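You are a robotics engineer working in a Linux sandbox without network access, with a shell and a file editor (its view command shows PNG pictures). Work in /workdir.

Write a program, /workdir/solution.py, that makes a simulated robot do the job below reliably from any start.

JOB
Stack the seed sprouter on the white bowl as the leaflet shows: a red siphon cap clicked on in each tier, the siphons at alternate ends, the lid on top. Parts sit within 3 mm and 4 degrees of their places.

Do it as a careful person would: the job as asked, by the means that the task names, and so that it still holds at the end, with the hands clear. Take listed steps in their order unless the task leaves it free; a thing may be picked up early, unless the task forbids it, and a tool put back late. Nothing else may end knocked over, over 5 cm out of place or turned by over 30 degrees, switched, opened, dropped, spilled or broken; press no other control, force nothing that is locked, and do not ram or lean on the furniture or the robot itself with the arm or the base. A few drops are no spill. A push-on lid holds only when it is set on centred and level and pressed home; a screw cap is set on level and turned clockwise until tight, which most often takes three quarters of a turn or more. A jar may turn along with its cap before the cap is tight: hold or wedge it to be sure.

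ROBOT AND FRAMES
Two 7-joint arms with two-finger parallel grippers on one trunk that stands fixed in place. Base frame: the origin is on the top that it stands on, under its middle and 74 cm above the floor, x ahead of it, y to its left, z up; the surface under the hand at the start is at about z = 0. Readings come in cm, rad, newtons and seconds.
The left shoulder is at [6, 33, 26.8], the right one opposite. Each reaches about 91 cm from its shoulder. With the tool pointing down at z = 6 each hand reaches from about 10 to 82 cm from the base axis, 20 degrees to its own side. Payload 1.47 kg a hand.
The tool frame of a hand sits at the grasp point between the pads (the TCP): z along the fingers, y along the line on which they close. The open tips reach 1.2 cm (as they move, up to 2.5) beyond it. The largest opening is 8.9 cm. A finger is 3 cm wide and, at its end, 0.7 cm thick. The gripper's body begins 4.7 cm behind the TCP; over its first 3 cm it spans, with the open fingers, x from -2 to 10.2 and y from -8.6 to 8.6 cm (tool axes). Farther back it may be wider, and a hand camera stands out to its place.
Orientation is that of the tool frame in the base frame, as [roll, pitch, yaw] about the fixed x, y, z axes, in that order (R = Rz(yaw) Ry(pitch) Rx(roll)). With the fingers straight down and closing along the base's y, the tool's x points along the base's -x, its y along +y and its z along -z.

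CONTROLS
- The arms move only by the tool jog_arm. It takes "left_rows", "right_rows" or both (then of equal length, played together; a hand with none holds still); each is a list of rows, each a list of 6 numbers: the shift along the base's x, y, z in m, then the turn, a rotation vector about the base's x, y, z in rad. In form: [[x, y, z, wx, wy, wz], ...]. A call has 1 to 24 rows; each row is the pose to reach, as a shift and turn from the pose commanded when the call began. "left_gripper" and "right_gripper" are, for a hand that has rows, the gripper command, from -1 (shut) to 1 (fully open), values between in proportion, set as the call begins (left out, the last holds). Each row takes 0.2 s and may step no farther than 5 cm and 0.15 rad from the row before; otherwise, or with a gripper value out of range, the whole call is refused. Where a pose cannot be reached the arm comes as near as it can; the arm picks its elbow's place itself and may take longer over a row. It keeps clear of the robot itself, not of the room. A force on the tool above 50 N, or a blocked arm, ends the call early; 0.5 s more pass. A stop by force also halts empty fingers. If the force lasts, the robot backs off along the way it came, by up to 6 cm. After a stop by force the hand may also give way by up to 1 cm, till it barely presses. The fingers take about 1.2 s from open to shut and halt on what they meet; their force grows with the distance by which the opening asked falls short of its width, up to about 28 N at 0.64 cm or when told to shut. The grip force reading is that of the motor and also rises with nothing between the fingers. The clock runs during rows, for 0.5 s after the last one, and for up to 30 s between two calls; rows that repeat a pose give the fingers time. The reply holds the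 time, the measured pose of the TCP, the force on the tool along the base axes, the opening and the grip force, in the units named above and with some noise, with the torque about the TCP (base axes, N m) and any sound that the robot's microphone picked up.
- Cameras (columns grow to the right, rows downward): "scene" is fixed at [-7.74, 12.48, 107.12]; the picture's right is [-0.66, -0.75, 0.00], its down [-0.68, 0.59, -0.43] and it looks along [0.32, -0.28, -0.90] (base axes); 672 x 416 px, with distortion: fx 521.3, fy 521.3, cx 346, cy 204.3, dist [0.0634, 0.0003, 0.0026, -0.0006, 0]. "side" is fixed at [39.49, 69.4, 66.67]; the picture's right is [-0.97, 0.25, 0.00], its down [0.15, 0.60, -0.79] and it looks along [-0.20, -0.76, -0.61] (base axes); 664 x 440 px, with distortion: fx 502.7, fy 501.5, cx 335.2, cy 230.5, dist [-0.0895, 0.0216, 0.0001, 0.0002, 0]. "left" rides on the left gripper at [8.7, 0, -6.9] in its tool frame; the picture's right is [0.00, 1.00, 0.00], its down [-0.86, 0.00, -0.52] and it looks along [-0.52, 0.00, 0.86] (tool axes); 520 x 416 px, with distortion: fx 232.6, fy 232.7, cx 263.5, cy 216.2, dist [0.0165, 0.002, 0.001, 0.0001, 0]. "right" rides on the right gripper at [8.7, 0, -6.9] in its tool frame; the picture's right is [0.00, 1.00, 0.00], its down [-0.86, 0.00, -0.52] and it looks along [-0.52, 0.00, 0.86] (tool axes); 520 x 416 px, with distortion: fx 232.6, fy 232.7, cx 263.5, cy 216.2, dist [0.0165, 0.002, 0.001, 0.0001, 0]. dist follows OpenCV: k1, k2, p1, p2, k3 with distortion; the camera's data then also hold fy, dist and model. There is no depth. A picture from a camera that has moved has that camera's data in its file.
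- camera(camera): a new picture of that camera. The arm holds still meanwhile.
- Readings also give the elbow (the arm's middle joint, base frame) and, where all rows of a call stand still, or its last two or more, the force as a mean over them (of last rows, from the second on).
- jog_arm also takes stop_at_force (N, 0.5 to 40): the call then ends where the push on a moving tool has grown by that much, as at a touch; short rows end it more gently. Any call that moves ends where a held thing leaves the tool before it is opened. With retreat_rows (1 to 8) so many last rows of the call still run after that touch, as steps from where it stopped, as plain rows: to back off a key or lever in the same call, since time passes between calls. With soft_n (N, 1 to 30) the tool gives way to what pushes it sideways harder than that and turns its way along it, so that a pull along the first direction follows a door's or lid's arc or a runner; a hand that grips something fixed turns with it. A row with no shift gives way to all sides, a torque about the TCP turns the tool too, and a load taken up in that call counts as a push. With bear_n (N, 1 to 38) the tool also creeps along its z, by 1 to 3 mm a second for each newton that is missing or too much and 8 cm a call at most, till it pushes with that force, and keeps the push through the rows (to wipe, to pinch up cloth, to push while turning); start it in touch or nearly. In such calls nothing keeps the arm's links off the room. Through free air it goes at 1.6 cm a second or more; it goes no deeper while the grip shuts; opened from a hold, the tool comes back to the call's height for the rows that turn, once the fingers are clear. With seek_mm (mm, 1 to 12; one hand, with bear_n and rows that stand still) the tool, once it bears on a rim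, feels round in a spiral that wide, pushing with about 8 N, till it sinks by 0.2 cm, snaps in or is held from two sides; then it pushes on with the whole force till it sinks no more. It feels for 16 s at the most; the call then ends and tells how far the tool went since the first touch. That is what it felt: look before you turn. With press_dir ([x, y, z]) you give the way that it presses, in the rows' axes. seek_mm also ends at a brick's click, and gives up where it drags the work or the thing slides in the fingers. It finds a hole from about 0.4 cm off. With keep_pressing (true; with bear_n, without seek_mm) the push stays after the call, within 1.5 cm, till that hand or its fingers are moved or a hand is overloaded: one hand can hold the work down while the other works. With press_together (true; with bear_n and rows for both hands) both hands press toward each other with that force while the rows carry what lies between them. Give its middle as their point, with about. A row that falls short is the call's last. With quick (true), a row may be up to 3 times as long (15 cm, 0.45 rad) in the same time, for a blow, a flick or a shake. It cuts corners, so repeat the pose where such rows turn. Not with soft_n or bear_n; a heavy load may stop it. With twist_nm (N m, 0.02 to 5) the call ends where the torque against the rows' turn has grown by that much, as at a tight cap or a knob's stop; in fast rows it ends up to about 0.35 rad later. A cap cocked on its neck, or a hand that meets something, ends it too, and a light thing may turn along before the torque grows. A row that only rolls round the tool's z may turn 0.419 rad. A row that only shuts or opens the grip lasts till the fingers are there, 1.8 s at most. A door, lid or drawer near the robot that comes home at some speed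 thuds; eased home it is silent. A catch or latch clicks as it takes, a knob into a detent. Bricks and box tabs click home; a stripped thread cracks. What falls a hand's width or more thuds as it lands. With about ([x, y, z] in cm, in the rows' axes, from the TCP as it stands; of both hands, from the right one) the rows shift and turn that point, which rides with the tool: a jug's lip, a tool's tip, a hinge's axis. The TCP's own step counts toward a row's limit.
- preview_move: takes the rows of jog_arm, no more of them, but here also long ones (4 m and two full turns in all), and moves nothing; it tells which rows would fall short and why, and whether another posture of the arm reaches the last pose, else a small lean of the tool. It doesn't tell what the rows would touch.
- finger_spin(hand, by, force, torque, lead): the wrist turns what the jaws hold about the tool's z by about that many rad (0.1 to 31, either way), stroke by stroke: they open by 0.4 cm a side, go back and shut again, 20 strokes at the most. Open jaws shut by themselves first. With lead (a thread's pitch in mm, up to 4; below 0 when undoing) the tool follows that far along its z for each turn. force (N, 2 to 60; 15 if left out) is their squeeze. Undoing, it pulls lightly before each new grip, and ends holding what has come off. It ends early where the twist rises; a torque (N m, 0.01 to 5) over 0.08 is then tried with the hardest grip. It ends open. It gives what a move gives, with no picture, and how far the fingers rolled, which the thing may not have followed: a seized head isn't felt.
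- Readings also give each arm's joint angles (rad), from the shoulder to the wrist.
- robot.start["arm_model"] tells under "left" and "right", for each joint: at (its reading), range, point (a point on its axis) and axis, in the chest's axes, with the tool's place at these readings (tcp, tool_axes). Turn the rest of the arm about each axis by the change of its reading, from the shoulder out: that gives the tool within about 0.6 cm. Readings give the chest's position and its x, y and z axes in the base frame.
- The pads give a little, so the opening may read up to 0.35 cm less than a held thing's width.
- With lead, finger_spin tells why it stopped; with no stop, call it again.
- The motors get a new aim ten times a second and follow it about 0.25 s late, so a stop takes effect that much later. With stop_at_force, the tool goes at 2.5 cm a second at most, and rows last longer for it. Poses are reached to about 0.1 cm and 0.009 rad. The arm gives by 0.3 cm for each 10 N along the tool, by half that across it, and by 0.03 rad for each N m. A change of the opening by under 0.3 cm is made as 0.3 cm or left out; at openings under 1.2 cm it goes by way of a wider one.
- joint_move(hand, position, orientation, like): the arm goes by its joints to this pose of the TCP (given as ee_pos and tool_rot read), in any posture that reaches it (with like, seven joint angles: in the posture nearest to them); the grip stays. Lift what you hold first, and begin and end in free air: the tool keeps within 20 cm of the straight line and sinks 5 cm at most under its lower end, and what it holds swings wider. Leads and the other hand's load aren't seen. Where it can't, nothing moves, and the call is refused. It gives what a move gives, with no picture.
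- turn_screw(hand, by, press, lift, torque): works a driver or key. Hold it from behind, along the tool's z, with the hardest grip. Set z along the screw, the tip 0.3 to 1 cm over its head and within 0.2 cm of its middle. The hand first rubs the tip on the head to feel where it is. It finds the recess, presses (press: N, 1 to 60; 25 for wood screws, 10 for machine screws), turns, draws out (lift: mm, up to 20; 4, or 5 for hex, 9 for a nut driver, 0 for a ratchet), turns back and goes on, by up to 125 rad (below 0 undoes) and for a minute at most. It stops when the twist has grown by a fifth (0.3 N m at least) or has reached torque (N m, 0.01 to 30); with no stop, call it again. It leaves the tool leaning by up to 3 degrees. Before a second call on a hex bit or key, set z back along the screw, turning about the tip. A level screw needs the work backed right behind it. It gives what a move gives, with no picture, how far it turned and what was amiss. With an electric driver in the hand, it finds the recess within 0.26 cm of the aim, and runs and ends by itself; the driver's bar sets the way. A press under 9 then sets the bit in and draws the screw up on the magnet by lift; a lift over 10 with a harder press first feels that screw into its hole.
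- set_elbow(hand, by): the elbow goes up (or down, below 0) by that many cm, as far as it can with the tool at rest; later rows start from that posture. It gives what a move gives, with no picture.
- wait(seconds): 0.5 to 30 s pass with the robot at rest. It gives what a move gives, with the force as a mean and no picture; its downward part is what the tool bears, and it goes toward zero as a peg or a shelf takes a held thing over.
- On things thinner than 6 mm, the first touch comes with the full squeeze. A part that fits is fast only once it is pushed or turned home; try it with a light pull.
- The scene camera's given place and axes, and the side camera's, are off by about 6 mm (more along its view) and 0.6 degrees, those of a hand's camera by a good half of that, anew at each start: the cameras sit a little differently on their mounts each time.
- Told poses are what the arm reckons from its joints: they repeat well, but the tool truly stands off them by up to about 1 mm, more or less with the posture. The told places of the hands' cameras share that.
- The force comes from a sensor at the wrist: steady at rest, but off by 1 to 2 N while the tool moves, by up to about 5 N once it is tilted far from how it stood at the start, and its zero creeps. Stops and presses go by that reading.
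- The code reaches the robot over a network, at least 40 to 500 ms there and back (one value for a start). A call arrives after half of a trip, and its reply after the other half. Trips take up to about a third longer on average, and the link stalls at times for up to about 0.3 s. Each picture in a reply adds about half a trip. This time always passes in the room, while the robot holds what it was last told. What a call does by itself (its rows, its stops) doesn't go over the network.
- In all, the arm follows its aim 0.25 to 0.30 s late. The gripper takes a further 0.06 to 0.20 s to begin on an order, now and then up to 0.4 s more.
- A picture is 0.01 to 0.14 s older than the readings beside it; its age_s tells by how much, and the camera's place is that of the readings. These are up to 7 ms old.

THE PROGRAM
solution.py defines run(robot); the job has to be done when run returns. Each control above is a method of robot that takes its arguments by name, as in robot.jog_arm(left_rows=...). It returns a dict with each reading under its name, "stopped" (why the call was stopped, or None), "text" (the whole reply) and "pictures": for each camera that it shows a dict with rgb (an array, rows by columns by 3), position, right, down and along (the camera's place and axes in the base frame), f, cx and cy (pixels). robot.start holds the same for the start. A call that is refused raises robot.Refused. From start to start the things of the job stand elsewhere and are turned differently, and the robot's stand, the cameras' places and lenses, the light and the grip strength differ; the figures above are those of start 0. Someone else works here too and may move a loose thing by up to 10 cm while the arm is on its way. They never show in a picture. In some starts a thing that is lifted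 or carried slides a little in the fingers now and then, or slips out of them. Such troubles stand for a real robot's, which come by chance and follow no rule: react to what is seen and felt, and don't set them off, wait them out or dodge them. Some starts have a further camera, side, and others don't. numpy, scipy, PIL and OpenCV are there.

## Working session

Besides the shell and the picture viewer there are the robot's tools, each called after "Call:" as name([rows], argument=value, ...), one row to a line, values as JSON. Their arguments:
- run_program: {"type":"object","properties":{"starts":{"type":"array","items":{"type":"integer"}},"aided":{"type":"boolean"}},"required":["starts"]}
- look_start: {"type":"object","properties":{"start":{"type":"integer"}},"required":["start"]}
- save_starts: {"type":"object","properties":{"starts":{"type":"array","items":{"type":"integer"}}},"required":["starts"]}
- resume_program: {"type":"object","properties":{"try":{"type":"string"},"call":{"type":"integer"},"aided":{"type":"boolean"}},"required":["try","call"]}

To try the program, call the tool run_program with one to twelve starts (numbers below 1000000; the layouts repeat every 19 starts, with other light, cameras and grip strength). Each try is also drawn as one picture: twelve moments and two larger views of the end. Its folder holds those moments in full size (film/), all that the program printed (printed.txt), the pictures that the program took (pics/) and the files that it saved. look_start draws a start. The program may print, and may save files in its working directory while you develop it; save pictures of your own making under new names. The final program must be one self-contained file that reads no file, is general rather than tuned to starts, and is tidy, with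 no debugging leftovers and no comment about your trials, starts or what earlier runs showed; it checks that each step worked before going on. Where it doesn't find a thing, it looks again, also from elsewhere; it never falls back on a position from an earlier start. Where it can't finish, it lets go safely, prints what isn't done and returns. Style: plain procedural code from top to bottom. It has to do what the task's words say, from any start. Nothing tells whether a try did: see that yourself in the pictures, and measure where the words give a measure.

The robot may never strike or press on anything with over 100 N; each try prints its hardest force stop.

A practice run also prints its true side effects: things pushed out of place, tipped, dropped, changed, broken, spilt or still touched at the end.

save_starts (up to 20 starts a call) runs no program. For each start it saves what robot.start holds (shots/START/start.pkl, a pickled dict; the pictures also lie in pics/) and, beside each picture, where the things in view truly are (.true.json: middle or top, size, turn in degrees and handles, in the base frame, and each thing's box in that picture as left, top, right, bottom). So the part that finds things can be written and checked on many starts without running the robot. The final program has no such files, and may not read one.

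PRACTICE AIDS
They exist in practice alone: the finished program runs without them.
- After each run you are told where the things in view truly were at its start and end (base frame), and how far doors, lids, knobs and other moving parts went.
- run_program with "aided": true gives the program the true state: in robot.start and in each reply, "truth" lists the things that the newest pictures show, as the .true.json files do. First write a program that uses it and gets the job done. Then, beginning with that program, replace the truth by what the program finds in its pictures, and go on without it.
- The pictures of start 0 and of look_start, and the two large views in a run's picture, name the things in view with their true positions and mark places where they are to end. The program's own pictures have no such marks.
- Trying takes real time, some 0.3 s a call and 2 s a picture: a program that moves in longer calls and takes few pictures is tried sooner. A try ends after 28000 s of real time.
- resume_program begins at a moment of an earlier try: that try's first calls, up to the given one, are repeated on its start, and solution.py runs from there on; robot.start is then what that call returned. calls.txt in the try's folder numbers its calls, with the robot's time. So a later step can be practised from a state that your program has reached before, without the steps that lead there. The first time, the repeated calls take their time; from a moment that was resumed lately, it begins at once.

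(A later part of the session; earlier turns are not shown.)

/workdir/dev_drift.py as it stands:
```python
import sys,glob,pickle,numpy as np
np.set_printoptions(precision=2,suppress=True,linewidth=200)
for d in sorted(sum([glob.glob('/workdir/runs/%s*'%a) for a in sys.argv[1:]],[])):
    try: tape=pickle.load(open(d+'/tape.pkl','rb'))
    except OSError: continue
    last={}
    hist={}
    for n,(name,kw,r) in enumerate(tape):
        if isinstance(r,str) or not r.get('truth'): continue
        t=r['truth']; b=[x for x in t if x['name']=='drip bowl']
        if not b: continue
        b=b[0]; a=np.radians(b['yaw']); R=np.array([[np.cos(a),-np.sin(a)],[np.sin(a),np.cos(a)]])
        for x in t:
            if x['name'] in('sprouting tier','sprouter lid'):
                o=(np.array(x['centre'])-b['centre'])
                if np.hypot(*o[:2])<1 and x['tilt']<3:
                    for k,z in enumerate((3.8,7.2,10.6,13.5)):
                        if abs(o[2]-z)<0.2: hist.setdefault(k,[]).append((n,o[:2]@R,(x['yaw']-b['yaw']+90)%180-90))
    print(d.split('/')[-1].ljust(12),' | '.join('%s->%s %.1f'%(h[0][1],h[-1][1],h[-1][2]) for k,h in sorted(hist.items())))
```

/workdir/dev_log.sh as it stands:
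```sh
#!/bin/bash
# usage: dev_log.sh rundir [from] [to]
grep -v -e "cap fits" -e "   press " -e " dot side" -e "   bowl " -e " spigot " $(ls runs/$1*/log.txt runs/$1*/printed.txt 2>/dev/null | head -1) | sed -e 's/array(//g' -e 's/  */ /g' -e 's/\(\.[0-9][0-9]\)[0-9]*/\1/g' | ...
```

```bash
cd /workdir; python dev_drift.py 023; for s in 57 58 63; do echo == $s; W=190 ./dev_log.sh 023_start$s | grep -E "FAULT|pull|nest|on stack|  stack | stack \[|STEP|in hand|cap touch|cap again|mount"; done
```

```text
023_start57  [-0.1   0.01]->[-0.1   0.01] 1.0 | [0. 0.]->[-0.21 -0.07] 1.0 | [0.01 0.1 ]->[-0.31 -0.06] 1.0 | [-0.11 -0.09]->[-0.42 -0.14] 1.0
023_start58  [-0.05  0.08]->[-0.08 -0.05] 0.0 | [0. 0.]->[-0.22 -0.02] 0.0 | [0. 0.]->[-0.28  0.06] -1.0 | [0. 0.]->[-0.36  0.01] 0.0
023_start60  [-0.1   0.02]->[-0.02 -0.1 ] 0.0 | [-0.08  0.12]->[-0.02 -0.1 ] 0.0 | [-0.1   0.02]->[-0.02 -0.1 ] 0.0 | [-0.1   0.02]->[-0.1   0.02] -1.0
023_start62  [0. 0.]->[0.03 0.1 ] 0.0 | [-0.03 -0.1 ]->[ 0.1  -0.03] 0.0 | [0. 0.]->[0. 0.] -1.0 | [ 0.1  -0.03]->[ 0.1  -0.03] 0.0
023_start63  [0.03 0.1 ]->[0.13 0.06] 0.0 | [ 0.1  -0.03]->[0.22 0.03] 0.0 | [ 0.1  -0.03]->[0.25 0.13] 0.0 | [0.35 0.1 ]->[0.35 0.1 ] 0.0
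023_start64  
== 57
[0 0s] STEP get_ready 0 level 0
[0 0s] FAULTS {('tier', 0): 'over', ('lid', 3): 'over', ('cap', 3): 'over'}
[29 46s] mount right [-0.06 0.09 -0.61] [ 0.05 0.25 -0.06] bias 0.01 [0.06 0.1 0.07 0.08 0.14 0.08] [23.38 -9.14 4.82] arm 0.03
[51 84s] mount left [ 0.13 -0.25 -0. ] [ 0.11 -0.26 0.16] bias 0.24 [0.1 0.14 0.09 0.08 0.1 0.05] [23.43 -9.09 4.82] arm 0.04
[51 84s] STEP stack_tier 0 level 0
[71 126s] stack [23.42 -9.09 4.8 ] -171.69 shift [-0.01 -0.01 -0.02] found 1.0 0.04 tilt 0.03 ERR [ 0.02 0.01 -0. ] yaw 0 tilt 0
[77 133s] in hand [2.04 4.9 0.4 ] shift [ 0.09 0.04 -0.06] turn [-0.16 -0. 0.04] found 0.97 0.07 ERR [ 0.01 0. -0. ] yaw -0 tilt 0
[77 133s] FAULT drop tier over [23.32 -9.11 10.9 ]
[79 136s] pull [0. 0.]
[84 145s] nest -0.36 [-0.03, -0.05, 0.01]
[90 153s] on stack tier [-1.12 -6.8 0.16] yaw 2.26 tilt 20.68 found 0.99 0.03 ERR [ 0.05 0. -0.02] yaw -0 tilt 21
[96 162s] STEP stack_tier 1 level 0
[112 187s] stack [23.38 -9.13 4.82] -171.65 shift [-0.04 -0.03 0.02] found 0.95 0.04 tilt 0.01 ERR [-0.02 -0.03 0.02] yaw 0 tilt 0
[117 193s] in hand [ 2.02 -4.86 0.47] shift [ 0.04 -0. -0.02] turn [ 0.04 -0.64 -0.29] found 1.0 0.08 ERR [-0.1 -0.09 -0.04] yaw 0 tilt 0
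[117 193s] pull [0. 0.]
[119 198s] nest -0.06 [0.0, 0.0, 0.0]
[125 207s] on stack tier [-0.03 0.04 -0.11] yaw 0.04 tilt 0.27 found 1.0 0.04 ERR [-0.08 -0.07 -0.09] yaw 0 tilt 0
[125 207s] STEP fit_siphon 0 level 1
[174 286s] stack [23.45 -9.11 8.17] -171.54 shift [0.03 0.05 0.05] found 1.0 0.02 tilt 0.05 ERR [-0.05 -0.01 -0.03] yaw 0 tilt 0
[181 296s] STEP fit_siphon 1 level 1
[205 336s] stack [23.49 -9.11 8.21] -171.77 shift [ 0.04 -0. 0.04] found 0.98 0.02 tilt 0.1 ERR [-0.01 -0.01 0.01] yaw 0 tilt 0
[211 342s] cap in hand [-0.03 0.01 -0.02] found 1.0 ERR [0.02 0.03 0.02] yaw 0 tilt 0
[211 342s] FAULT aim 0.16 316.9
[217 352s] cap touch [-0.01 0.01 0.16] [0.2 0.5 1.1]
[223 359s] stack [23.52 -9.16 8.2 ] -171.31 shift [ 0.04 -0.05 -0.01] found 0.98 0.02 tilt 0.08 ERR [ 0.03 0.04 -0. ] yaw -0 tilt 0
[242 388s] stack [23.49 -9.21 8.19] -171.22 shift [-0.03 -0.05 -0.01] found 1.0 0.02 tilt 0.05 ERR [-0. -0.01 -0.01] yaw -0 tilt 0
[242 388s] STEP stack_tier 0 level 1
[260 418s] stack [23.53 -9.16 8.19] -171.17 shift [0.04 0.06 0.01] found 1.0 0.04 tilt 0.01 ERR [ 0.03 0.04 -0.01] yaw -0 tilt 0
[266 425s] in hand [ 1.98 -4.82 0.51] shift [0. 0.04 0.03] turn [ 0.27 0.05 -0.01] found 0.94 0.08 ERR [ 0.02 -0.02 -0.03] yaw 0 tilt 0
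[266 425s] pull [-0.1 0.02]
[271 432s] nest -0.05 [-0.13, 0.04, 0.01]
[277 440s] on stack tier [-0.18 0.04 -0.02] yaw -0.14 tilt 0.52 found 1.0 0.03 ERR [-0.04 -0.05 -0.03] yaw -0 tilt 0
[277 440s] STEP fit_siphon 0 level 2
[331 532s] stack [23.4 -9.14 11.58] 8.53 shift [ 0.06 -0. 0.01] found 0.98 0.02 tilt 0.11 ERR [ 0.01 -0.04 -0.02] yaw -0 tilt 0
[337 539s] cap in hand [-0.08 0.01 -0.06] found 1.0 ERR [ 0.03 -0.03 -0.03] yaw 0 tilt 0
[337 539s] FAULT aim 0.21 63.81
[342 547s] cap touch [0.06 0.02 1.22] [0.2 1. 0.7]
[343 550s] cap again [ 0.02 -0. 0.18] [0.1 0.6 1.4]
[349 557s] stack [23.53 -9.03 11.58] 8.85 shift [0.13 0.12 0. ] found 0.98 0.02 tilt 0.07 ERR [ 0.03 -0.02 -0.02] yaw -0 tilt 0
[366 584s] stack [23.48 -9.03 11.55] 9.17 shift [-0.05 -0.01 -0.03] found 1.0 0.02 tilt 0.07 ERR [-0.02 -0.03 -0.05] yaw 0 tilt 0
[366 584s] STEP stack_tier 0 level 2
[385 616s] stack [23.55 -9. 11.59] 9.04 shift [0.06 0.03 0.04] found 1.0 0.04 tilt 0.06 ERR [ 0.05 -0. -0.01] yaw 0 tilt 0
[391 623s] in hand [ 1.9 -4.81 0.51] shift [-0. 0.05 0.01] turn [ 0.21 0.17 -0.03] found 0.93 0.08 ERR [-0.01 -0.03 -0.01] yaw 0 tilt 1
[391 623s] pull [-0.11 -0.09]
[396 631s] nest -0.02 [-0.23, -0.08, 0.0]
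[402 640s] on stack tier [ 0.16 0.14 -0.04] yaw 0.13 tilt 0.54 found 1.0 0.03 ERR [ 0.03 0.04 -0.04] yaw 0 tilt 0
[402 640s] STEP fit_siphon 0 level 3
[487 788s] stack [23.42 -9.24 14.92] -170.74 shift [ 0.01 -0.08 -0.04] found 1.0 0.02 tilt 0.02 ERR [ 0.02 -0.04 -0.08] yaw 0 tilt 0
[493 796s] cap in hand [-0.06 -0.01 -0.04] found 1.0 ERR [ 0.02 -0.11 -0.04] yaw 0 tilt 0
[493 796s] FAULT drop cap over [ 18.62 -10.01 17.06]
[495 799s] FAULT aim 0.24 13.77
[500 806s] cap touch [0.04 0.07 1.39] [-0.4 -0.1 0.4]
[506 814s] stack [23.45 -9.21 14.92] -170.88 shift [ 0.03 0.03 -0. ] found 1.0 0.02 tilt 0.04 ERR [-0.05 -0.01 -0.08] yaw 0 tilt 0
[512 823s] STEP fit_siphon 1 level 3
[516 829s] stack [23.43 -9.22 14.94] -170.91 shift [-0.02 -0.01 0.03] found 0.98 0.02 tilt 0.1 ERR [-0.07 -0.02 -0.06] yaw 0 tilt 0
[537 859s] stack [23.46 -9.15 14.89] -170.99 shift [ 0.03 0.07 -0.05] found 1.0 0.02 tilt 0.01 ERR [-0.04 -0.05 -0.11] yaw 0 tilt 0
[537 859s] STEP close_lid 0 level 3
[555 890s] stack [23.45 -9.12 14.9 ] -170.95 shift [-0.01 0.02 0.01] found 1.0 0.03 tilt 0.02 ERR [-0.05 -0.03 -0.1 ] yaw 0 tilt 0
[561 897s] in hand [-0.05 -0.04 2.89] shift [-0.05 -0.04 0.04] turn [0.09 1.07 0.02] found 0.82 0.12 ERR [-0.06 -0.15 -0.15] yaw 180 tilt 0
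[561 897s] FAULT drop lid over [23.44 -9.14 17.8 ]
[563 901s] pull [-0.05 -0. ]
[567 905s] nest 1.58 [0.06, -0.05, -0.01]
[573 914s] on stack lid [-0.25 -0.09 0.02] yaw 0.02 tilt 0.35 found 1.0 0.04 ERR [-0.12 -0.1 -0.13] yaw -180 tilt 0
== 58
[0 0s] STEP get_ready 0 level 0
[0 0s] FAULTS {('tier', 1): 'low', ('lid', 3): 'over', ('cap', 2): 'over'}
[34 54s] mount right [-0.1 -0.12 0.43] [ 0.07 -0.05 0.23] bias 0.24 [0.08 0.12 0.08 0.11 0.08 0.13] [32.24 5.15 4.8 ] arm 0.02
[59 98s] mount left [-0.03 -0.27 -0.08] [ 0.08 -0.01 -0.13] bias 0.13 [0.11 0.13 0.08 0.1 0.16 0.11] [32.28 5.15 4.77] arm 0.05
[59 98s] STEP stack_tier 0 level 0
[76 134s] stack [32.31 5.11 4.73] -122.36 shift [ 0.03 -0.04 -0.04] found 0.96 0.05 tilt 0.03 ERR [ 0.11 0.01 -0.07] yaw -0 tilt 0
[82 143s] in hand [ 2. -4.82 0.4 ] shift [ 0.02 0.04 -0.06] turn [ 0.22 -0.27 0.07] found 0.98 0.07 ERR [ 0.08 0.01 -0.06] yaw -0 tilt 0
[82 143s] pull [0. 0.]
[86 150s] nest 0.05 [-0.06, 0.07, 0.0]
[92 159s] on stack tier [0.05 0. 0.04] yaw -0.04 tilt 0.35 found 1.0 0.04 ERR [ 0.08 -0.05 -0.03] yaw -0 tilt 0
[92 159s] STEP fit_siphon 0 level 1
[181 316s] stack [32.29 5.06 8.18] -122.47 shift [ 0.01 -0. 0.01] found 1.0 0.02 tilt 0.05 ERR [ 0.09 -0.04 -0.02] yaw -0 tilt 0
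[187 323s] cap in hand [-0.04 0.02 -0.03] found 1.0 ERR [-0.04 -0.1 -0.13] yaw 0 tilt 0
[187 323s] FAULT aim 0.32 139.97
[192 332s] cap touch [0.01 0.07 1.11] [-0.2 -0.1 0.4]
[193 334s] cap again [0.02 0.03 1.11] [-0.3 -0.3 0.7]
[197 338s] stack [32.25 5.06 8.15] -122.41 shift [-0.03 0.01 -0.03] found 1.0 0.02 tilt 0.05 ERR [ 0.05 -0.04 -0.05] yaw -0 tilt 0
[203 345s] cap in hand [-0.04 0.02 -0.03] found 1.0 ERR [ 0. -0.02 -0.11] yaw 0 tilt 0
[208 354s] cap touch [ 0.05 -0.04 1.04] [0. 0.1 0.1]
[209 357s] cap again [-0.01 -0.01 0.1 ] [ 0.1 -0.2 0.3]
[215 365s] stack [32.35 5.18 8.15] -122.52 shift [ 0.1 0.12 -0. ] found 1.0 0.02 tilt 0.03 ERR [ 0.05 -0.02 -0.05] yaw -1 tilt 0
[234 396s] stack [32.36 5.18 8.14] -122.48 shift [ 0. -0. -0.] found 1.0 0.03 tilt 0.07 ERR [ 0.06 -0.02 -0.06] yaw -0 tilt 0
[234 396s] STEP stack_tier 0 level 1
[259 441s] stack [32.38 5.2 8.15] -122.44 shift [0.03 0.02 0.01] found 0.96 0.04 tilt 0.03 ERR [ 0.08 -0. -0.05] yaw -0 tilt 0
[263 447s] in hand [1.89 4.88 0.64] shift [-0.05 0.02 0.01] turn [-0.04 0.24 0.23] found 0.93 0.08 ERR [ 0.08 0.03 -0.04] yaw 0 tilt 0
[263 447s] pull [-0.05 -0.06]
[266 451s] FAULT drop tier low [32.4 5.11 12.93]
[270 457s] nest 0.98 [-0.06, 0.04, -0.01]
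[274 462s] stack [32.33 5.19 8.12] -122.67 shift [-0.05 -0.01 -0.03] found 0.97 0.04 tilt 0.02 ERR [ 0.03 -0.01 -0.08] yaw 0 tilt 0
[278 467s] in hand [1.91 4.88 1.73] shift [0.02 0. 1.09] turn [ 0.11 -0.19 0.05] found 0.96 0.08 ERR [ 0.06 -0.1 -0.07] yaw 0 tilt 1
[284 474s] in hand [1.91 4.87 1.75] shift [-0. -0.01 0.02] turn [0.12 0.05 0.01] found 0.96 0.07 ERR [ 0.08 -0. -0.01] yaw -0 tilt 1
[284 474s] pull [-0.01 -0.05]
[289 483s] nest -0.08 [0.05, -0.03, 0.0]
[295 491s] on stack tier [ 0.01 -0.01 0.03] yaw 0.39 tilt 0.15 found 1.0 0.04 ERR [ 0.04 -0.02 -0.05] yaw -0 tilt 0
[295 491s] STEP fit_siphon 0 level 2
[316 527s] stack [32.33 5.19 11.56] 57.64 shift [-0.02 0. 0.01] found 0.99 0.02 tilt 0.03 ERR [ 0.03 -0.01 -0.04] yaw -0 tilt 0
[322 534s] cap in hand [-0.03 0.01 -0.03] found 1.0 ERR [-0.02 -0.02 -0.02] yaw 0 tilt 0
[322 534s] FAULT drop cap over [34.88 9.28 13.58]
[324 538s] FAULT aim 0.23 116.87
[329 546s] cap touch [0.01 0.02 1.4 ] [ 0. -0.5 0.8]
[335 555s] stack [32.41 5.23 11.55] 57.57 shift [ 0.08 0.03 -0.01] found 1.0 0.02 tilt 0.05 ERR [ 0.01 0.03 -0.05] yaw -0 tilt 0
[341 565s] STEP fit_siphon 1 level 2
[348 576s] stack [32.42 5.17 11.55] 57.42 shift [ 0.02 -0.06 -0. ] found 1.0 0.02 tilt 0.03 ERR [ 0.02 -0.03 -0.05] yaw -1 tilt 0
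[368 609s] stack [32.42 5.2 11.55] 57.6 shift [-0.01 0.03 0. ] found 1.0 0.03 tilt 0.02 ERR [ 0.02 -0. -0.05] yaw -0 tilt 0
[368 609s] STEP stack_tier 0 level 2
[389 649s] stack [32.39 5.2 11.56] 57.4 shift [-0.03 -0. 0.01] found 1.0 0.04 tilt 0.04 ERR [-0.01 -0. -0.04] yaw -1 tilt 0
[395 658s] in hand [1.83 4.86 0.42] shift [-0.08 -0. -0.06] turn [-0.01 0.17 0.05] found 0.89 0.08 ERR [0.08 0.01 0. ] yaw 0 tilt 0
[395 658s] pull [-0.06 -0.06]
[399 665s] nest 0.03 [-0.08, -0.02, -0.03]
[405 674s] on stack tier [ 0.16 0.02 -0.02] yaw 0.08 tilt 0.4 found 1.0 0.03 ERR [ 0.01 -0.03 -0.06] yaw 0 tilt 0
[405 674s] STEP fit_siphon 0 level 3
[456 769s] stack [32.32 5.09 14.94] -122.58 shift [-0. 0.03 -0. ] found 0.99 0.02 tilt 0.02 ERR [ 0.01 -0.01 -0.06] yaw 0 tilt 0
[462 777s] cap in hand [-0.07 0.02 -0.05] found 1.0 ERR [ 0.05 -0.02 -0.06] yaw 0 tilt 0
[462 777s] FAULT aim 0.31 184.29
[467 786s] cap touch [ 0.02 -0.07 1.19] [-0.2 0.3 0.6]
[468 788s] cap again [-0.04 -0.04 1.2 ] [-0.6 0.4 0.7]
[472 792s] stack [32.33 5.06 14.94] -122.59 shift [ 0.01 -0.02 0.01] found 0.99 0.02 tilt 0.04 ERR [ 0.03 -0.04 -0.06] yaw -1 tilt 0
[478 800s] cap in hand [-0.07 0.01 -0.05] found 1.0 ERR [ 0.03 0.01 -0.09] yaw 0 tilt 0
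[484 811s] cap touch [ 0.04 -0.01 0.11] [-0.4 0.3 0.5]
[490 819s] stack [32.4 5.16 14.94] -122.47 shift [ 0.07 0.09 -0. ] found 1.0 0.02 tilt 0.03 ERR [-0.01 0.05 -0.06] yaw -0 tilt 0
[508 850s] stack [32.41 5.16 14.93] -122.39 shift [ 0.01 0. -0.01] found 1.0 0.02 tilt 0.04 ERR [ 0.01 -0.04 -0.07] yaw -0 tilt 0
[508 850s] STEP close_lid 0 level 3
[525 883s] stack [32.43 5.18 14.94] -122.28 shift [0.02 0.02 0.01] found 1.0 0.03 tilt 0.02 ERR [ 0.03 -0.02 -0.06] yaw -0 tilt 0
[531 892s] in hand [-0.01 -0.02 2.9 ] shift [-0.03 -0.02 0.02] turn [ 0.02 -0.09 -0. ] found 0.74 0.03 ERR [ 0.09 -0.04 -0.09] yaw 0 tilt 1
[531 892s] FAULT drop lid over [32.49 5.27 17.86]
[533 896s] pull [-0.09 -0.05]
[537 900s] nest 1.6 [0.01, -0.04, 0.01]
[545 913s] on stack lid [-0.28 -0.05 0.03] yaw -0.06 tilt 0.66 found 0.97 0.03 ERR [ 0.05 0.04 -0.08] yaw -0 tilt 0
== 63
[0 0s] STEP get_ready 0 level 0
[0 0s] FAULTS {('tier', 0): 'low', ('lid', 3): 'over', ('cap', 1): 'over'}
[34 44s] mount right [ 0.2 0.04 -0.12] [-0.05 0.31 0.01] bias 0.02 [0.05 0.1 0.05 0.05 0.06 0.09] [33.25 -3.38 4.82] arm 0.02
[55 73s] mount left [ 0.21 -0.05 0.3 ] [-0.01 0.06 0.22] bias 0.21 [0.15 0.07 0.09 0.05 0.22 0.07] [33.26 -3.42 4.8 ] arm 0.02
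[55 73s] STEP stack_tier 0 level 0
[75 106s] stack [33.25 -3.39 4.82] -72.4 shift [-0.01 0.03 0.02] found 1.0 0.04 tilt 0.08 ERR [0.05 0.01 0.02] yaw -0 tilt 0
[81 112s] in hand [1.98 4.86 0.35] shift [ 0.02 -0. -0.04] turn [ 0.01 -0.15 0.17] found 0.99 0.07 ERR [0.01 0.02 0. ] yaw -0 tilt 0
[81 112s] pull [0. 0.]
[84 115s] FAULT drop tier low [33.19 -3.43 9.53]
[87 119s] nest 1.3 [-0.03, -0.14, 0.01]
[91 122s] stack [33.21 -3.43 4.83] -72.35 shift [-0.04 -0.04 0.01] found 1.0 0.04 tilt 0.07 ERR [ 0.01 -0.03 0.03] yaw -0 tilt 0
[95 127s] in hand [1.98 4.85 1.84] shift [-0.01 -0. 1.49] turn [ 0.31 -0.31 0.09] found 1.0 0.07 ERR [-0.07 0. -0.06] yaw -0 tilt 1
[101 132s] in hand [1.98 4.85 1.84] shift [-0. 0. 0.] turn [ 0.2 -0. -0.01] found 1.0 0.07 ERR [-0.06 0.01 -0.07] yaw 0 tilt 1
[101 132s] pull [0. 0.]
[105 138s] nest -0.12 [0.01, -0.16, 0.01]
[111 145s] on stack tier [-0.01 0.02 -0.02] yaw 0.39 tilt 0.36 found 0.94 0.04 ERR [0.04 0.07 0.01] yaw 0 tilt 0
[111 145s] STEP fit_siphon 0 level 1
[159 216s] stack [33.24 -3.46 8.2 ] -71.9 shift [ 0.01 -0.04 -0.01] found 1.0 0.02 tilt 0.03 ERR [0.04 0.04 0. ] yaw 0 tilt 0
[165 221s] cap in hand [-0.03 0. -0.02] found 1.0 ERR [ 0.06 -0.05 -0.06] yaw 0 tilt 0
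[165 221s] FAULT drop cap over [34.76 -8.05 10.34]
[167 224s] FAULT aim 0.18 84.28
[171 229s] cap touch [-0.01 -0.04 1.36] [-0.7 0.9 0.8]
[177 237s] stack [33.22 -3.45 8.19] -71.8 shift [-0.02 0.02 -0.01] found 0.93 0.02 tilt 0.02 ERR [ 0.02 -0.05 -0.01] yaw 0 tilt 0
[183 244s] STEP fit_siphon 1 level 1
[187 250s] stack [33.25 -3.47 8.23] -71.85 shift [ 0.03 -0.02 0.04] found 1.0 0.02 tilt 0.09 ERR [ 0.05 -0.06 0.03] yaw 0 tilt 0
[204 274s] stack [33.3 -3.43 8.24] -71.62 shift [0.06 0.03 0.01] found 0.98 0.02 tilt 0.04 ERR [0. 0.07 0.04] yaw 0 tilt 0
[204 274s] STEP stack_tier 0 level 1
[220 300s] stack [33.28 -3.49 8.23] -71.68 shift [-0.02 -0.06 -0.01] found 1.0 0.04 tilt 0.03 ERR [-0.02 0.01 0.03] yaw 0 tilt 0
[225 305s] in hand [2.07 4.86 0.5 ] shift [ 0.04 0. -0. ] turn [ 0.01 -0.23 0.12] found 0.95 0.07 ERR [-0. 0.03 0.02] yaw 0 tilt 0
[225 305s] pull [-0.05 0.04]
[229 312s] nest -0.02 [-0.01, 0.01, -0.01]
[235 318s] on stack tier [-0.03 0.04 -0. ] yaw 0.25 tilt 0.06 found 0.98 0.04 ERR [ 0.06 -0.04 0.03] yaw 1 tilt 0
[235 318s] STEP fit_siphon 0 level 2
[288 396s] stack [33.24 -3.5 11.6 ] 108.45 shift [-0.02 0.03 -0.03] found 1.0 0.02 tilt 0.01 ERR [ 0.04 -0. -0. ] yaw 0 tilt 0
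[294 402s] cap in hand [-0.03 0. -0.02] found 1.0 ERR [0. 0.05 0.01] yaw 0 tilt 0
[294 402s] FAULT aim 0.17 110.78
[299 408s] cap touch [ 0.02 -0.03 1.08] [-1. 0.2 0. ]
[300 411s] cap again [0.06 0. 0.14] [-0.9 0.1 0.9]
[306 418s] stack [33.23 -3.32 11.58] 108.33 shift [-0.02 0.18 -0.02] found 1.0 0.02 tilt 0.04 ERR [ 0.03 -0.03 -0.02] yaw 0 tilt 0
[322 439s] stack [33.22 -3.36 11.59] 108.43 shift [-0.01 -0.04 0.02] found 0.93 0.02 tilt 0.01 ERR [ 0.02 0.04 -0.01] yaw 0 tilt 0
[322 439s] STEP stack_tier 0 level 2
[339 470s] stack [33.27 -3.43 11.59] 108.23 shift [ 0.05 -0.07 -0.01] found 1.0 0.04 tilt 0.01 ERR [ 0.07 -0.03 -0.01] yaw 0 tilt 0
[345 477s] in hand [ 1.97 -4.79 0.44] shift [-0. 0.07 -0.06] turn [-0.17 0.36 0.08] found 0.87 0.08 ERR [-0.06 -0.02 0.09] yaw 0 tilt 0
[345 477s] pull [-0.04 -0. ]
[350 483s] nest 0.07 [-0.06, -0.05, 0.01]
[356 490s] on stack tier [ 0.03 -0.06 0.06] yaw -0.1 tilt 0.37 found 0.98 0.03 ERR [0.04 0.02 0.05] yaw 0 tilt 0
[356 490s] STEP fit_siphon 0 level 3
[408 571s] stack [33.24 -3.48 15.01] -71.89 shift [ 0.01 0. -0.04] found 1.0 0.02 tilt 0.01 ERR [0.04 0.02 0.01] yaw 0 tilt 0
[414 576s] cap in hand [-0.03 -0. -0.02] found 1.0 ERR [-0.01 -0.01 -0.04] yaw 0 tilt 0
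[414 576s] FAULT aim 0.21 294.95
[419 583s] cap touch [ 0.07 -0.04 1.18] [-1. 0.2 0. ]
[420 586s] cap again [-0.02 0.04 0.11] [-1.4 0. 0.4]
[426 593s] stack [33.32 -3.65 15. ] -72.02 shift [ 0.08 -0.17 -0.01] found 1.0 0.02 tilt 0.05 ERR [ 0.02 -0.05 0. ] yaw -0 tilt 0
[443 616s] stack [33.33 -3.67 15. ] -71.97 shift [ 0.01 -0.03 0. ] found 0.92 0.02 tilt 0.03 ERR [0.03 0.03 0. ] yaw 0 tilt 0
[443 616s] STEP close_lid 0 level 3
[459 642s] stack [33.38 -3.67 15. ] -71.92 shift [ 0.06 -0. -0.01] found 0.91 0.03 tilt 0.02 ERR [ 0.08 0.03 -0. ] yaw 0 tilt 0
[465 648s] in hand [-0.05 -0.03 2.93] shift [-0.02 -0.03 0.07] turn [-0.08 -0.09 -0.44] found 0.91 0.03 ERR [-0.1 0.03 -0.08] yaw -180 tilt 0
[465 648s] FAULT drop lid over [33.29 -3.67 17.87]
[467 651s] pull [-0.12 0.12]
[471 655s] nest 1.53 [-0.09, -0.17, 0.0]
[477 662s] on stack lid [ 0.1 0.03 -0.03] yaw 0.23 tilt 0.93 found 0.95 0.04 ERR [ 0.04 -0.07 -0.08] yaw -180 tilt 0
```

```bash
cd /workdir; W=230 ./dev_log.sh 023_start64 55 | head -70; echo; W=230 ./dev_log.sh 023_start62 | awk '/STEP close_lid 0/{c++} c>=1' | head -50; grep -h FAULTS runs/023*/log.txt
```

```text
[56 81s] tier [ 39.81 -22.35 4.87] 1.79 tilt 0.08 shift [-0.19 -0.65 -0.03] found 1.0 0.03 ERR [-0.09 -0.05 -0.03] yaw -0 tilt 0
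[56 81s] grip ('right', 0.42, [2. , 4.86, 0.45]), [ 0.45, -0.2 , -0. , 2.63, -0. , 0.72, 0.42]))
[60 88s] tier [ 40.95 -29.46 4.26] 3.65 tilt 0.28 shift [ 1.14 -7.11 -0.61] found 0.82 0.07 ERR [-0.66 -0.37 -0.64] yaw -0 tilt 0
[64 92s] tier [ 41.54 -29.11 4.82] 3.8 tilt 0.26 shift [0.6 0.35 0.56] found 1.0 0.03 ERR [-0.06 -0.02 -0.08] yaw -0 tilt 0
[64 92s] grip ('right', 0.39, [2. , 4.86, 0.45]), [ 0.26, -0.23, 0. , 2.65, -0.01, 0.72, 0.19]))
[68 97s] tier [ 41.53 -29.11 4.87] 3.63 tilt 0.14 shift [-0.02 0. 0.05] found 1.0 0.03 ERR [-0.07 -0.02 -0.03] yaw -0 tilt 0
[73 107s] lowered [0.03 0. 0.02] [-0.2 0.1 0. ] False
[74 108s] shut 0.26 [-0.1 0. 0. ] [1.96 4.86 0.48]
[79 116s] stack [34.39 -4.8 4.79] -88.31 shift [-0.18 -0.07 -0. ] found 1.0 0.04 tilt 0.03 ERR [-0.11 0. -0.01] yaw 1 tilt 0
[85 122s] in hand [1.95 4.87 0.44] shift [-0.01 0.01 -0.04] turn [-0.21 -0.24 0.1 ] found 1.0 0.07 ERR [-0.06 -0.07 0. ] yaw 0 tilt 0
[85 122s] FAULT drop tier over [34.35 -4.78 10.8 ]
[87 125s] after drop 0.0
[87 125s] pull [0. 0.]
[91 130s] lowered [ 0.01 -0.02 1.38] [-0.2 -0.2 -0.2] True
[91 130s] nest 0.98 [0.02, -0.02, 0.0]
[97 137s] on stack tier [ 0.17 -0.07 0.43] yaw 10.35 tilt 21.33 found 0.98 0.03 ERR [-0.08 -0.07 -0.04] yaw 0 tilt 22
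[103 145s] survey ('lid', [ 40.8, -44.1, 1.8]), 0.99) ('tier', [38.4, 12.3, 4.9]), 0.82) ('tier', [32.4, 31.5, 4.9]), 0.81) ('tier', [ 40.8, -43.7, 4.9]), 0.65) ('tier', [35.2, -6.5, 4.9]), 0.44) ('tier', [ 6. , -32.5, 4.9]), 0.36
[103 145s] STEP stack_tier 1 level 0
[107 150s] tier [34.35 -4.95 8.6 ] -78.07 tilt 21.4 shift [ 0.03 0.02 -0.02] found 0.95 0.03 ERR [-0.05 -0.05 -0.06] yaw -0 tilt 22
[107 150s] grip None
[109 152s] on stack tier [ 0.15 -0.04 0.42] yaw 10.23 tilt 21.46 found 0.95 0.03 ERR [-0.05 -0.05 -0.06] yaw -0 tilt 22
[115 158s] survey ('lid', [ 40.8, -43.7, 1.8]), 0.98) ('tier', [38.4, 12.3, 4.9]), 0.82) ('tier', [32.4, 31.5, 4.9]), 0.81) ('tier', [ 40.8, -43.3, 4.9]), 0.65) ('tier', [35.2, -6.5, 4.9]), 0.44) ('tier', [ 6. , -32.5, 4.9]), 0.36
[115 158s] STEP stack_tier 2 level 0
[119 163s] tier [34.36 -4.93 8.62] -78.01 tilt 21.4 shift [0. 0.02 0.02] found 0.96 0.03 ERR [-0.05 -0.03 -0.04] yaw -0 tilt 22
[119 163s] grip None
[121 164s] on stack tier [ 0.13 -0.04 0.42] yaw 10.27 tilt 21.13 found 0.97 0.03 ERR [-0.05 -0.03 -0.06] yaw -0 tilt 22
[127 170s] survey ('lid', [ 40.8, -43.7, 1.8]), 0.98) ('tier', [38.4, 12.3, 4.9]), 0.81) ('tier', [32.4, 31.5, 4.9]), 0.8) ('tier', [ 40.8, -43.3, 4.9]), 0.65) ('tier', [35.2, -6.1, 4.9]), 0.45) ('tier', [ 6. , -32.5, 4.9]), 0.37)
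[127 170s] STEP stack_tier 3 level 0
[131 176s] tier [34.38 -4.94 8.63] -78.14 tilt 21.4 shift [ 0.03 -0.01 0.02] found 0.97 0.03 ERR [-0.03 -0.05 -0.03] yaw -0 tilt 22
[131 176s] grip None
[133 177s] on stack tier [ 0.14 -0.01 0.44] yaw 10.17 tilt 21.5 found 0.97 0.03 ERR [-0.03 -0.04 -0.03] yaw -0 tilt 22
[167 227s] survey ('lid', [ 40.8, -44.1, 1.8]), 0.99) ('tier', [38.4, 12.7, 4.9]), 0.88) ('tier', [32.4, 31.5, 4.9]), 0.81) ('tier', [ 40.4, -44.1, 4.9]), 0.56) ('tier', [32.8, -4.5, 4.9]), 0.4) ('tier', [ 6. , -32.9, 4.9]), 0.37)
[167 227s] STEP stack_tier 4 level 0
[171 232s] tier [34.34 -4.97 8.6 ] -78.05 tilt 21.47 shift [-0.04 -0.03 -0.03] found 0.97 0.03 ERR [-0.06 -0.07 -0.06] yaw -0 tilt 22
[171 232s] grip None
[173 234s] on stack tier [ 0.16 -0.05 0.42] yaw 10.28 tilt 21.41 found 0.96 0.03 ERR [-0.06 -0.07 -0.06] yaw -0 tilt 22
[179 240s] survey ('lid', [ 40.8, -44.1, 1.8]), 0.99) ('tier', [38.4, 12.3, 4.9]), 0.82) ('tier', [32.4, 31.5, 4.9]), 0.81) ('tier', [ 40.8, -43.7, 4.9]), 0.64) ('tier', [35.2, -6.5, 4.9]), 0.44) ('tier', [ 6. , -32.5, 4.9]), 0.37
[179 240s] STEP stack_tier 5 level 0
[183 245s] tier [34.37 -4.95 8.62] -78.15 tilt 21.44 shift [0.03 0.01 0.02] found 0.94 0.03 ERR [-0.03 -0.06 -0.04] yaw -0 tilt 22
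[183 245s] grip None
[185 246s] on stack tier [ 0.15 -0.02 0.43] yaw 10.2 tilt 21.47 found 0.95 0.03 ERR [-0.03 -0.06 -0.04] yaw -0 tilt 22
[191 253s] survey ('lid', [ 40.8, -44.1, 1.8]), 0.99) ('tier', [38.4, 12.3, 4.9]), 0.82) ('tier', [32.4, 31.5, 4.9]), 0.81) ('tier', [ 40.8, -43.7, 4.9]), 0.65) ('tier', [34.8, -6.5, 4.9]), 0.44) ('tier', [ 6. , -32.5, 4.9]), 0.38
[191 253s] STEP stack_tier 6 level 0
[195 258s] tier [34.35 -4.97 8.61] -78.07 tilt 21.52 shift [-0.02 -0.01 -0.01] found 0.96 0.03 ERR [-0.06 -0.07 -0.05] yaw -0 tilt 22
[195 258s] grip None
[197 259s] on stack tier [ 0.16 -0.04 0.42] yaw 10.26 tilt 21.47 found 0.97 0.03 ERR [-0.06 -0.07 -0.05] yaw -0 tilt 22
[203 266s] survey ('lid', [ 40.8, -44.1, 1.8]), 0.99) ('tier', [38.4, 12.3, 4.9]), 0.81) ('tier', [32.4, 31.5, 4.9]), 0.81) ('tier', [ 40.8, -43.7, 4.9]), 0.64) ('tier', [35.2, -6.1, 4.9]), 0.44) ('tier', [ 6. , -32.5, 4.9]), 0.37
[203 266s] STEP stack_tier 7 level 0
[207 271s] tier [34.35 -4.94 8.6 ] -78.07 tilt 21.49 shift [-0. 0.02 -0.01] found 0.97 0.03 ERR [-0.06 -0.05 -0.06] yaw -0 tilt 22
[207 271s] grip None
[209 272s] on stack tier [ 0.14 -0.05 0.42] yaw 10.25 tilt 21.41 found 0.99 0.03 ERR [-0.06 -0.05 -0.06] yaw -0 tilt 22
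[243 323s] survey ('lid', [ 40.8, -44.1, 1.8]), 0.99) ('tier', [38.4, 12.7, 4.9]), 0.87) ('tier', [32.8, 31.5, 4.9]), 0.8) ('tier', [ 40.8, -44.1, 4.9]), 0.56) ('tier', [32.8, -4.5, 4.9]), 0.41) ('tier', [ 6. , -32.9, 4.9]), 0.37)

[507 719s] STEP close_lid 0 level 3
[513 729s] lid [ 42.36 -30.52 1.79] 68.71 tilt 0.26 shift [-0.04 -0.22 -0.01] found 1.0 0.03 ERR [-0.04 0.08 -0.06] yaw -0 tilt 0
[513 729s] grip ('right', 0.48, [0. , 0. , 2.85]), [ 0.07, -0.15, -0. , 2.59, -0.01, 0.69, 0.45]))
[517 735s] lid [ 42.34 -30.54 1.77] 68.67 tilt 0.39 shift [-0.03 -0.02 -0.02] found 0.99 0.04 ERR [-0.07 0.06 -0.08] yaw -0 tilt 0
[522 745s] lowered [-0. -0.02 0.02] [ 0.1 -0.1 -0.1] False
[523 746s] shut 2.36 [ 0.3 -0.2 -0.1] [-0.02 0. 2.87]
[528 753s] stack [36.66 4.92 14.99] -73.51 shift [-0.04 0.04 0.05] found 0.98 0.03 tilt 0.03 ERR [-0.14 0.02 -0.01] yaw 0 tilt 0
[528 753s] FAULT drop lid look [30.4 2.92 26.11]
[529 753s] HEARD ['heard: thud'] thud
[530 757s] after drop 0.0
[542 772s] on stack lid [7.92 7.09 1.63] yaw -24.54 tilt 14.39 found 0.16 0.67 ERR [35.47 4.59 15.95] yaw 168 tilt 0
[542 772s] stack [36.69 4.88 15. ] -73.57 shift [ 0.03 -0.04 0. ] found 0.98 0.02 tilt 0.01 ERR [-0.11 -0.02 -0. ] yaw 0 tilt 0
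[551 782s] survey ('lid', [11.2, -5.9, 1.8]), 0.65) ('tier', [36.4, 6.5, 4.9]), 0.48) ('tier', [12.4, -5.5, 4.9]), 0.41) ('tier', [ 6. , -32.3, 4.9]), 0.37) ('tier', [56.8, 17.7, 4.9]), 0.36) ('tier', [ 56.4, -13.9, 4.9]), 0.35) c
[551 782s] STEP close_lid 1 level 3
[563 798s] lid [10.08 -5.29 0.84] 93.78 tilt 0.32 shift [-1.12 0.61 -0.96] found 1.0 0.04 ERR [-0.02 0.01 -0.11] yaw -0 tilt 0
[563 798s] grip None
[568 803s] on stack lid [-3.95 6.36 -0.62] yaw 78.08 tilt 64.44 found 0.14 1.57 ERR [31.21 16.11 13.42] yaw -89 tilt 0
[568 803s] stack [36.69 4.92 14.99] -73.52 shift [ 0. 0.04 -0. ] found 0.98 0.02 tilt 0.02 ERR [-0.11 0.02 -0.01] yaw 0 tilt 0
[577 814s] survey ('lid', [11.2, -5.5, 1.8]), 0.66) ('tier', [36.8, 6.5, 4.9]), 0.47) ('tier', [12.4, -5.1, 4.9]), 0.4) ('tier', [ 6. , -32.3, 4.9]), 0.38) ('tier', [ 56.4, -13.9, 4.9]), 0.36) ('tier', [56.8, 17.7, 4.9]), 0.36) ca
[577 814s] STEP close_lid 2 level 3
[589 828s] lid [10.07 -5.28 0.84] 93.76 tilt 0.28 shift [-1.13 0.22 -0.96] found 1.0 0.05 ERR [-0.03 0.02 -0.11] yaw -0 tilt 0
[589 828s] grip None
[594 834s] on stack lid [-3.71 5.92 -1.02] yaw 70.15 tilt 52.05 found 0.12 0.96 ERR [30.85 15.71 13.11] yaw -97 tilt 0
[594 834s] stack [36.71 4.93 15.01] -73.55 shift [0.02 0.02 0.02] found 0.98 0.02 tilt 0.03 ERR [-0.09 0.03 0.01] yaw 0 tilt 0
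[603 844s] survey ('lid', [11.2, -5.5, 1.8]), 0.61) ('tier', [36.8, 6.5, 4.9]), 0.48) ('tier', [ 6. , -32.3, 4.9]), 0.39) ('tier', [12.8, -4.7, 4.9]), 0.36) ('tier', [ 56.4, -14.3, 4.9]), 0.35) ('tier', [56.8, 17.7, 4.9]), 0.35) c
[603 844s] STEP close_lid 3 level 3
[615 860s] lid [10.06 -5.27 0.84] 93.69 tilt 0.52 shift [-1.14 0.23 -0.96] found 1.0 0.05 ERR [-0.03 0.03 -0.11] yaw -0 tilt 0
[615 860s] grip None
[620 865s] on stack lid [-3.39 5.98 -0.64] yaw 78.84 tilt 62.93 found 0.15 1.53 ERR [31. 15.48 13.42] yaw -89 tilt 0
[620 865s] stack [36.69 4.92 15. ] -73.45 shift [-0.01 -0.01 -0.01] found 0.98 0.02 tilt 0.03 ERR [-0.11 0.02 0. ] yaw 1 tilt 0
[650 904s] survey ('lid', [10.8, -5.5, 1.8]), 0.75) ('tier', [36.4, 6.5, 4.9]), 0.48) ('tier', [11.2, -4.7, 4.9]), 0.44) ('tier', [62.4, 58.9, 4.9]), 0.38) ('tier', [ 58.4, -16.7, 4.9]), 0.37) ('tier', [56.8, 17.7, 4.9]), 0.35) ca
[650 904s] STEP close_lid 4 level 3
[662 920s] lid [10.05 -5.29 0.85] 93.82 tilt 0.55 shift [-0.75 0.21 -0.95] found 1.0 0.05 ERR [-0.05 0.02 -0.1 ] yaw -0 tilt 0
[662 920s] grip None
[667 925s] on stack lid [-3.15 5.83 -0.68] yaw 78.18 tilt 61.6 found 0.16 1.51 ERR [30.89 15.18 13.38] yaw -89 tilt 0
[667 925s] stack [36.71 4.9 14.98] -73.48 shift [ 0.01 -0.02 -0.02] found 0.98 0.02 tilt 0.03 ERR [-0.09 -0. -0.02] yaw 1 tilt 0
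[676 935s] survey ('lid', [11.2, -5.5, 1.8]), 0.65) ('tier', [36.4, 6.5, 4.9]), 0.49) ('tier', [12.4, -4.7, 4.9]), 0.4) ('tier', [ 6. , -32.3, 4.9]), 0.38) ('tier', [ 56.4, -13.9, 4.9]), 0.35) ('tier', [57.2, 17.7, 4.9]), 0.35) ca
[676 935s] STEP close_lid 5 level 3
[688 950s] lid [10.04 -5.27 0.85] 93.77 tilt 0.31 shift [-1.16 0.23 -0.95] found 1.0 0.05 ERR [-0.05 0.03 -0.1 ] yaw -0 tilt 0
[688 950s] grip None
[693 956s] on stack lid [-3.07 5.72 -0.83] yaw 79.66 tilt 60.36 found 0.15 1.82 ERR [30.83 15.04 13.22] yaw -88 tilt 0
[693 956s] stack [36.7 4.91 14.98] -73.49 shift [-0.01 0.01 0. ] found 0.98 0.02 tilt 0.03 ERR [-0.1 0.01 -0.02] yaw 1 tilt 0
[702 966s] survey ('lid', [11.2, -5.9, 1.8]), 0.63) ('tier', [36.4, 6.5, 4.9]), 0.48) ('tier', [12.4, -5.5, 4.9]), 0.38) ('tier', [ 6. , -32.7, 4.9]), 0.38) ('tier', [ 56.4, -13.9, 4.9]), 0.36) ('tier', [56.8, 17.7, 4.9]), 0.35) c
[702 966s] STEP close_lid 6 level 3
[714 981s] lid [10.07 -5.31 0.88] 93.76 tilt 0.09 shift [-1.13 0.59 -0.92] found 1.0 0.05 ERR [-0.03 -0.01 -0.07] yaw -0 tilt 0
[714 981s] grip None
[719 987s] on stack lid [ 0.97 -0.78 -0.11] yaw -0.59 tilt 0.69 found 0.08 0.56 ERR [26.13 9.07 14.22] yaw -168 tilt 0
[719 987s] stack [36.69 4.91 15. ] -73.56 shift [-0. 0. 0.02] found 0.98 0.02 tilt 0.03 ERR [-0.11 0.01 0. ] yaw 0 tilt 0
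[728 997s] survey ('lid', [11.2, -5.5, 1.8]), 0.66) ('tier', [36.4, 6.5, 4.9]), 0.48) ('tier', [12.4, -4.7, 4.9]), 0.4) ('tier', [ 6. , -32.3, 4.9]), 0.39) ('tier', [56.8, 17.7, 4.9]), 0.36) ('tier', [ 56.4, -13.9, 4.9]), 0.35) ca
[728 997s] STEP close_lid 7 level 3
[0 0s] FAULTS {('tier', 0): 'over', ('lid', 3): 'over', ('cap', 3): 'over'}
[0 0s] FAULTS {('tier', 1): 'low', ('lid', 3): 'over', ('cap', 2): 'over'}
[0 0s] FAULTS {('tier', 2): 'lift', ('lid', 3): 'hover', ('cap', 1): 'transit'}
[0 0s] FAULTS {('tier', 2): 'lift', ('lid', 3): 'look', ('cap', 2): 'look'}
[0 0s] FAULTS {('tier', 0): 'low', ('lid', 3): 'over', ('cap', 1): 'over'}
[0 0s] FAULTS {('tier', 0): 'over', ('lid', 3): 'transit', ('cap', 2): 'transit'}
```

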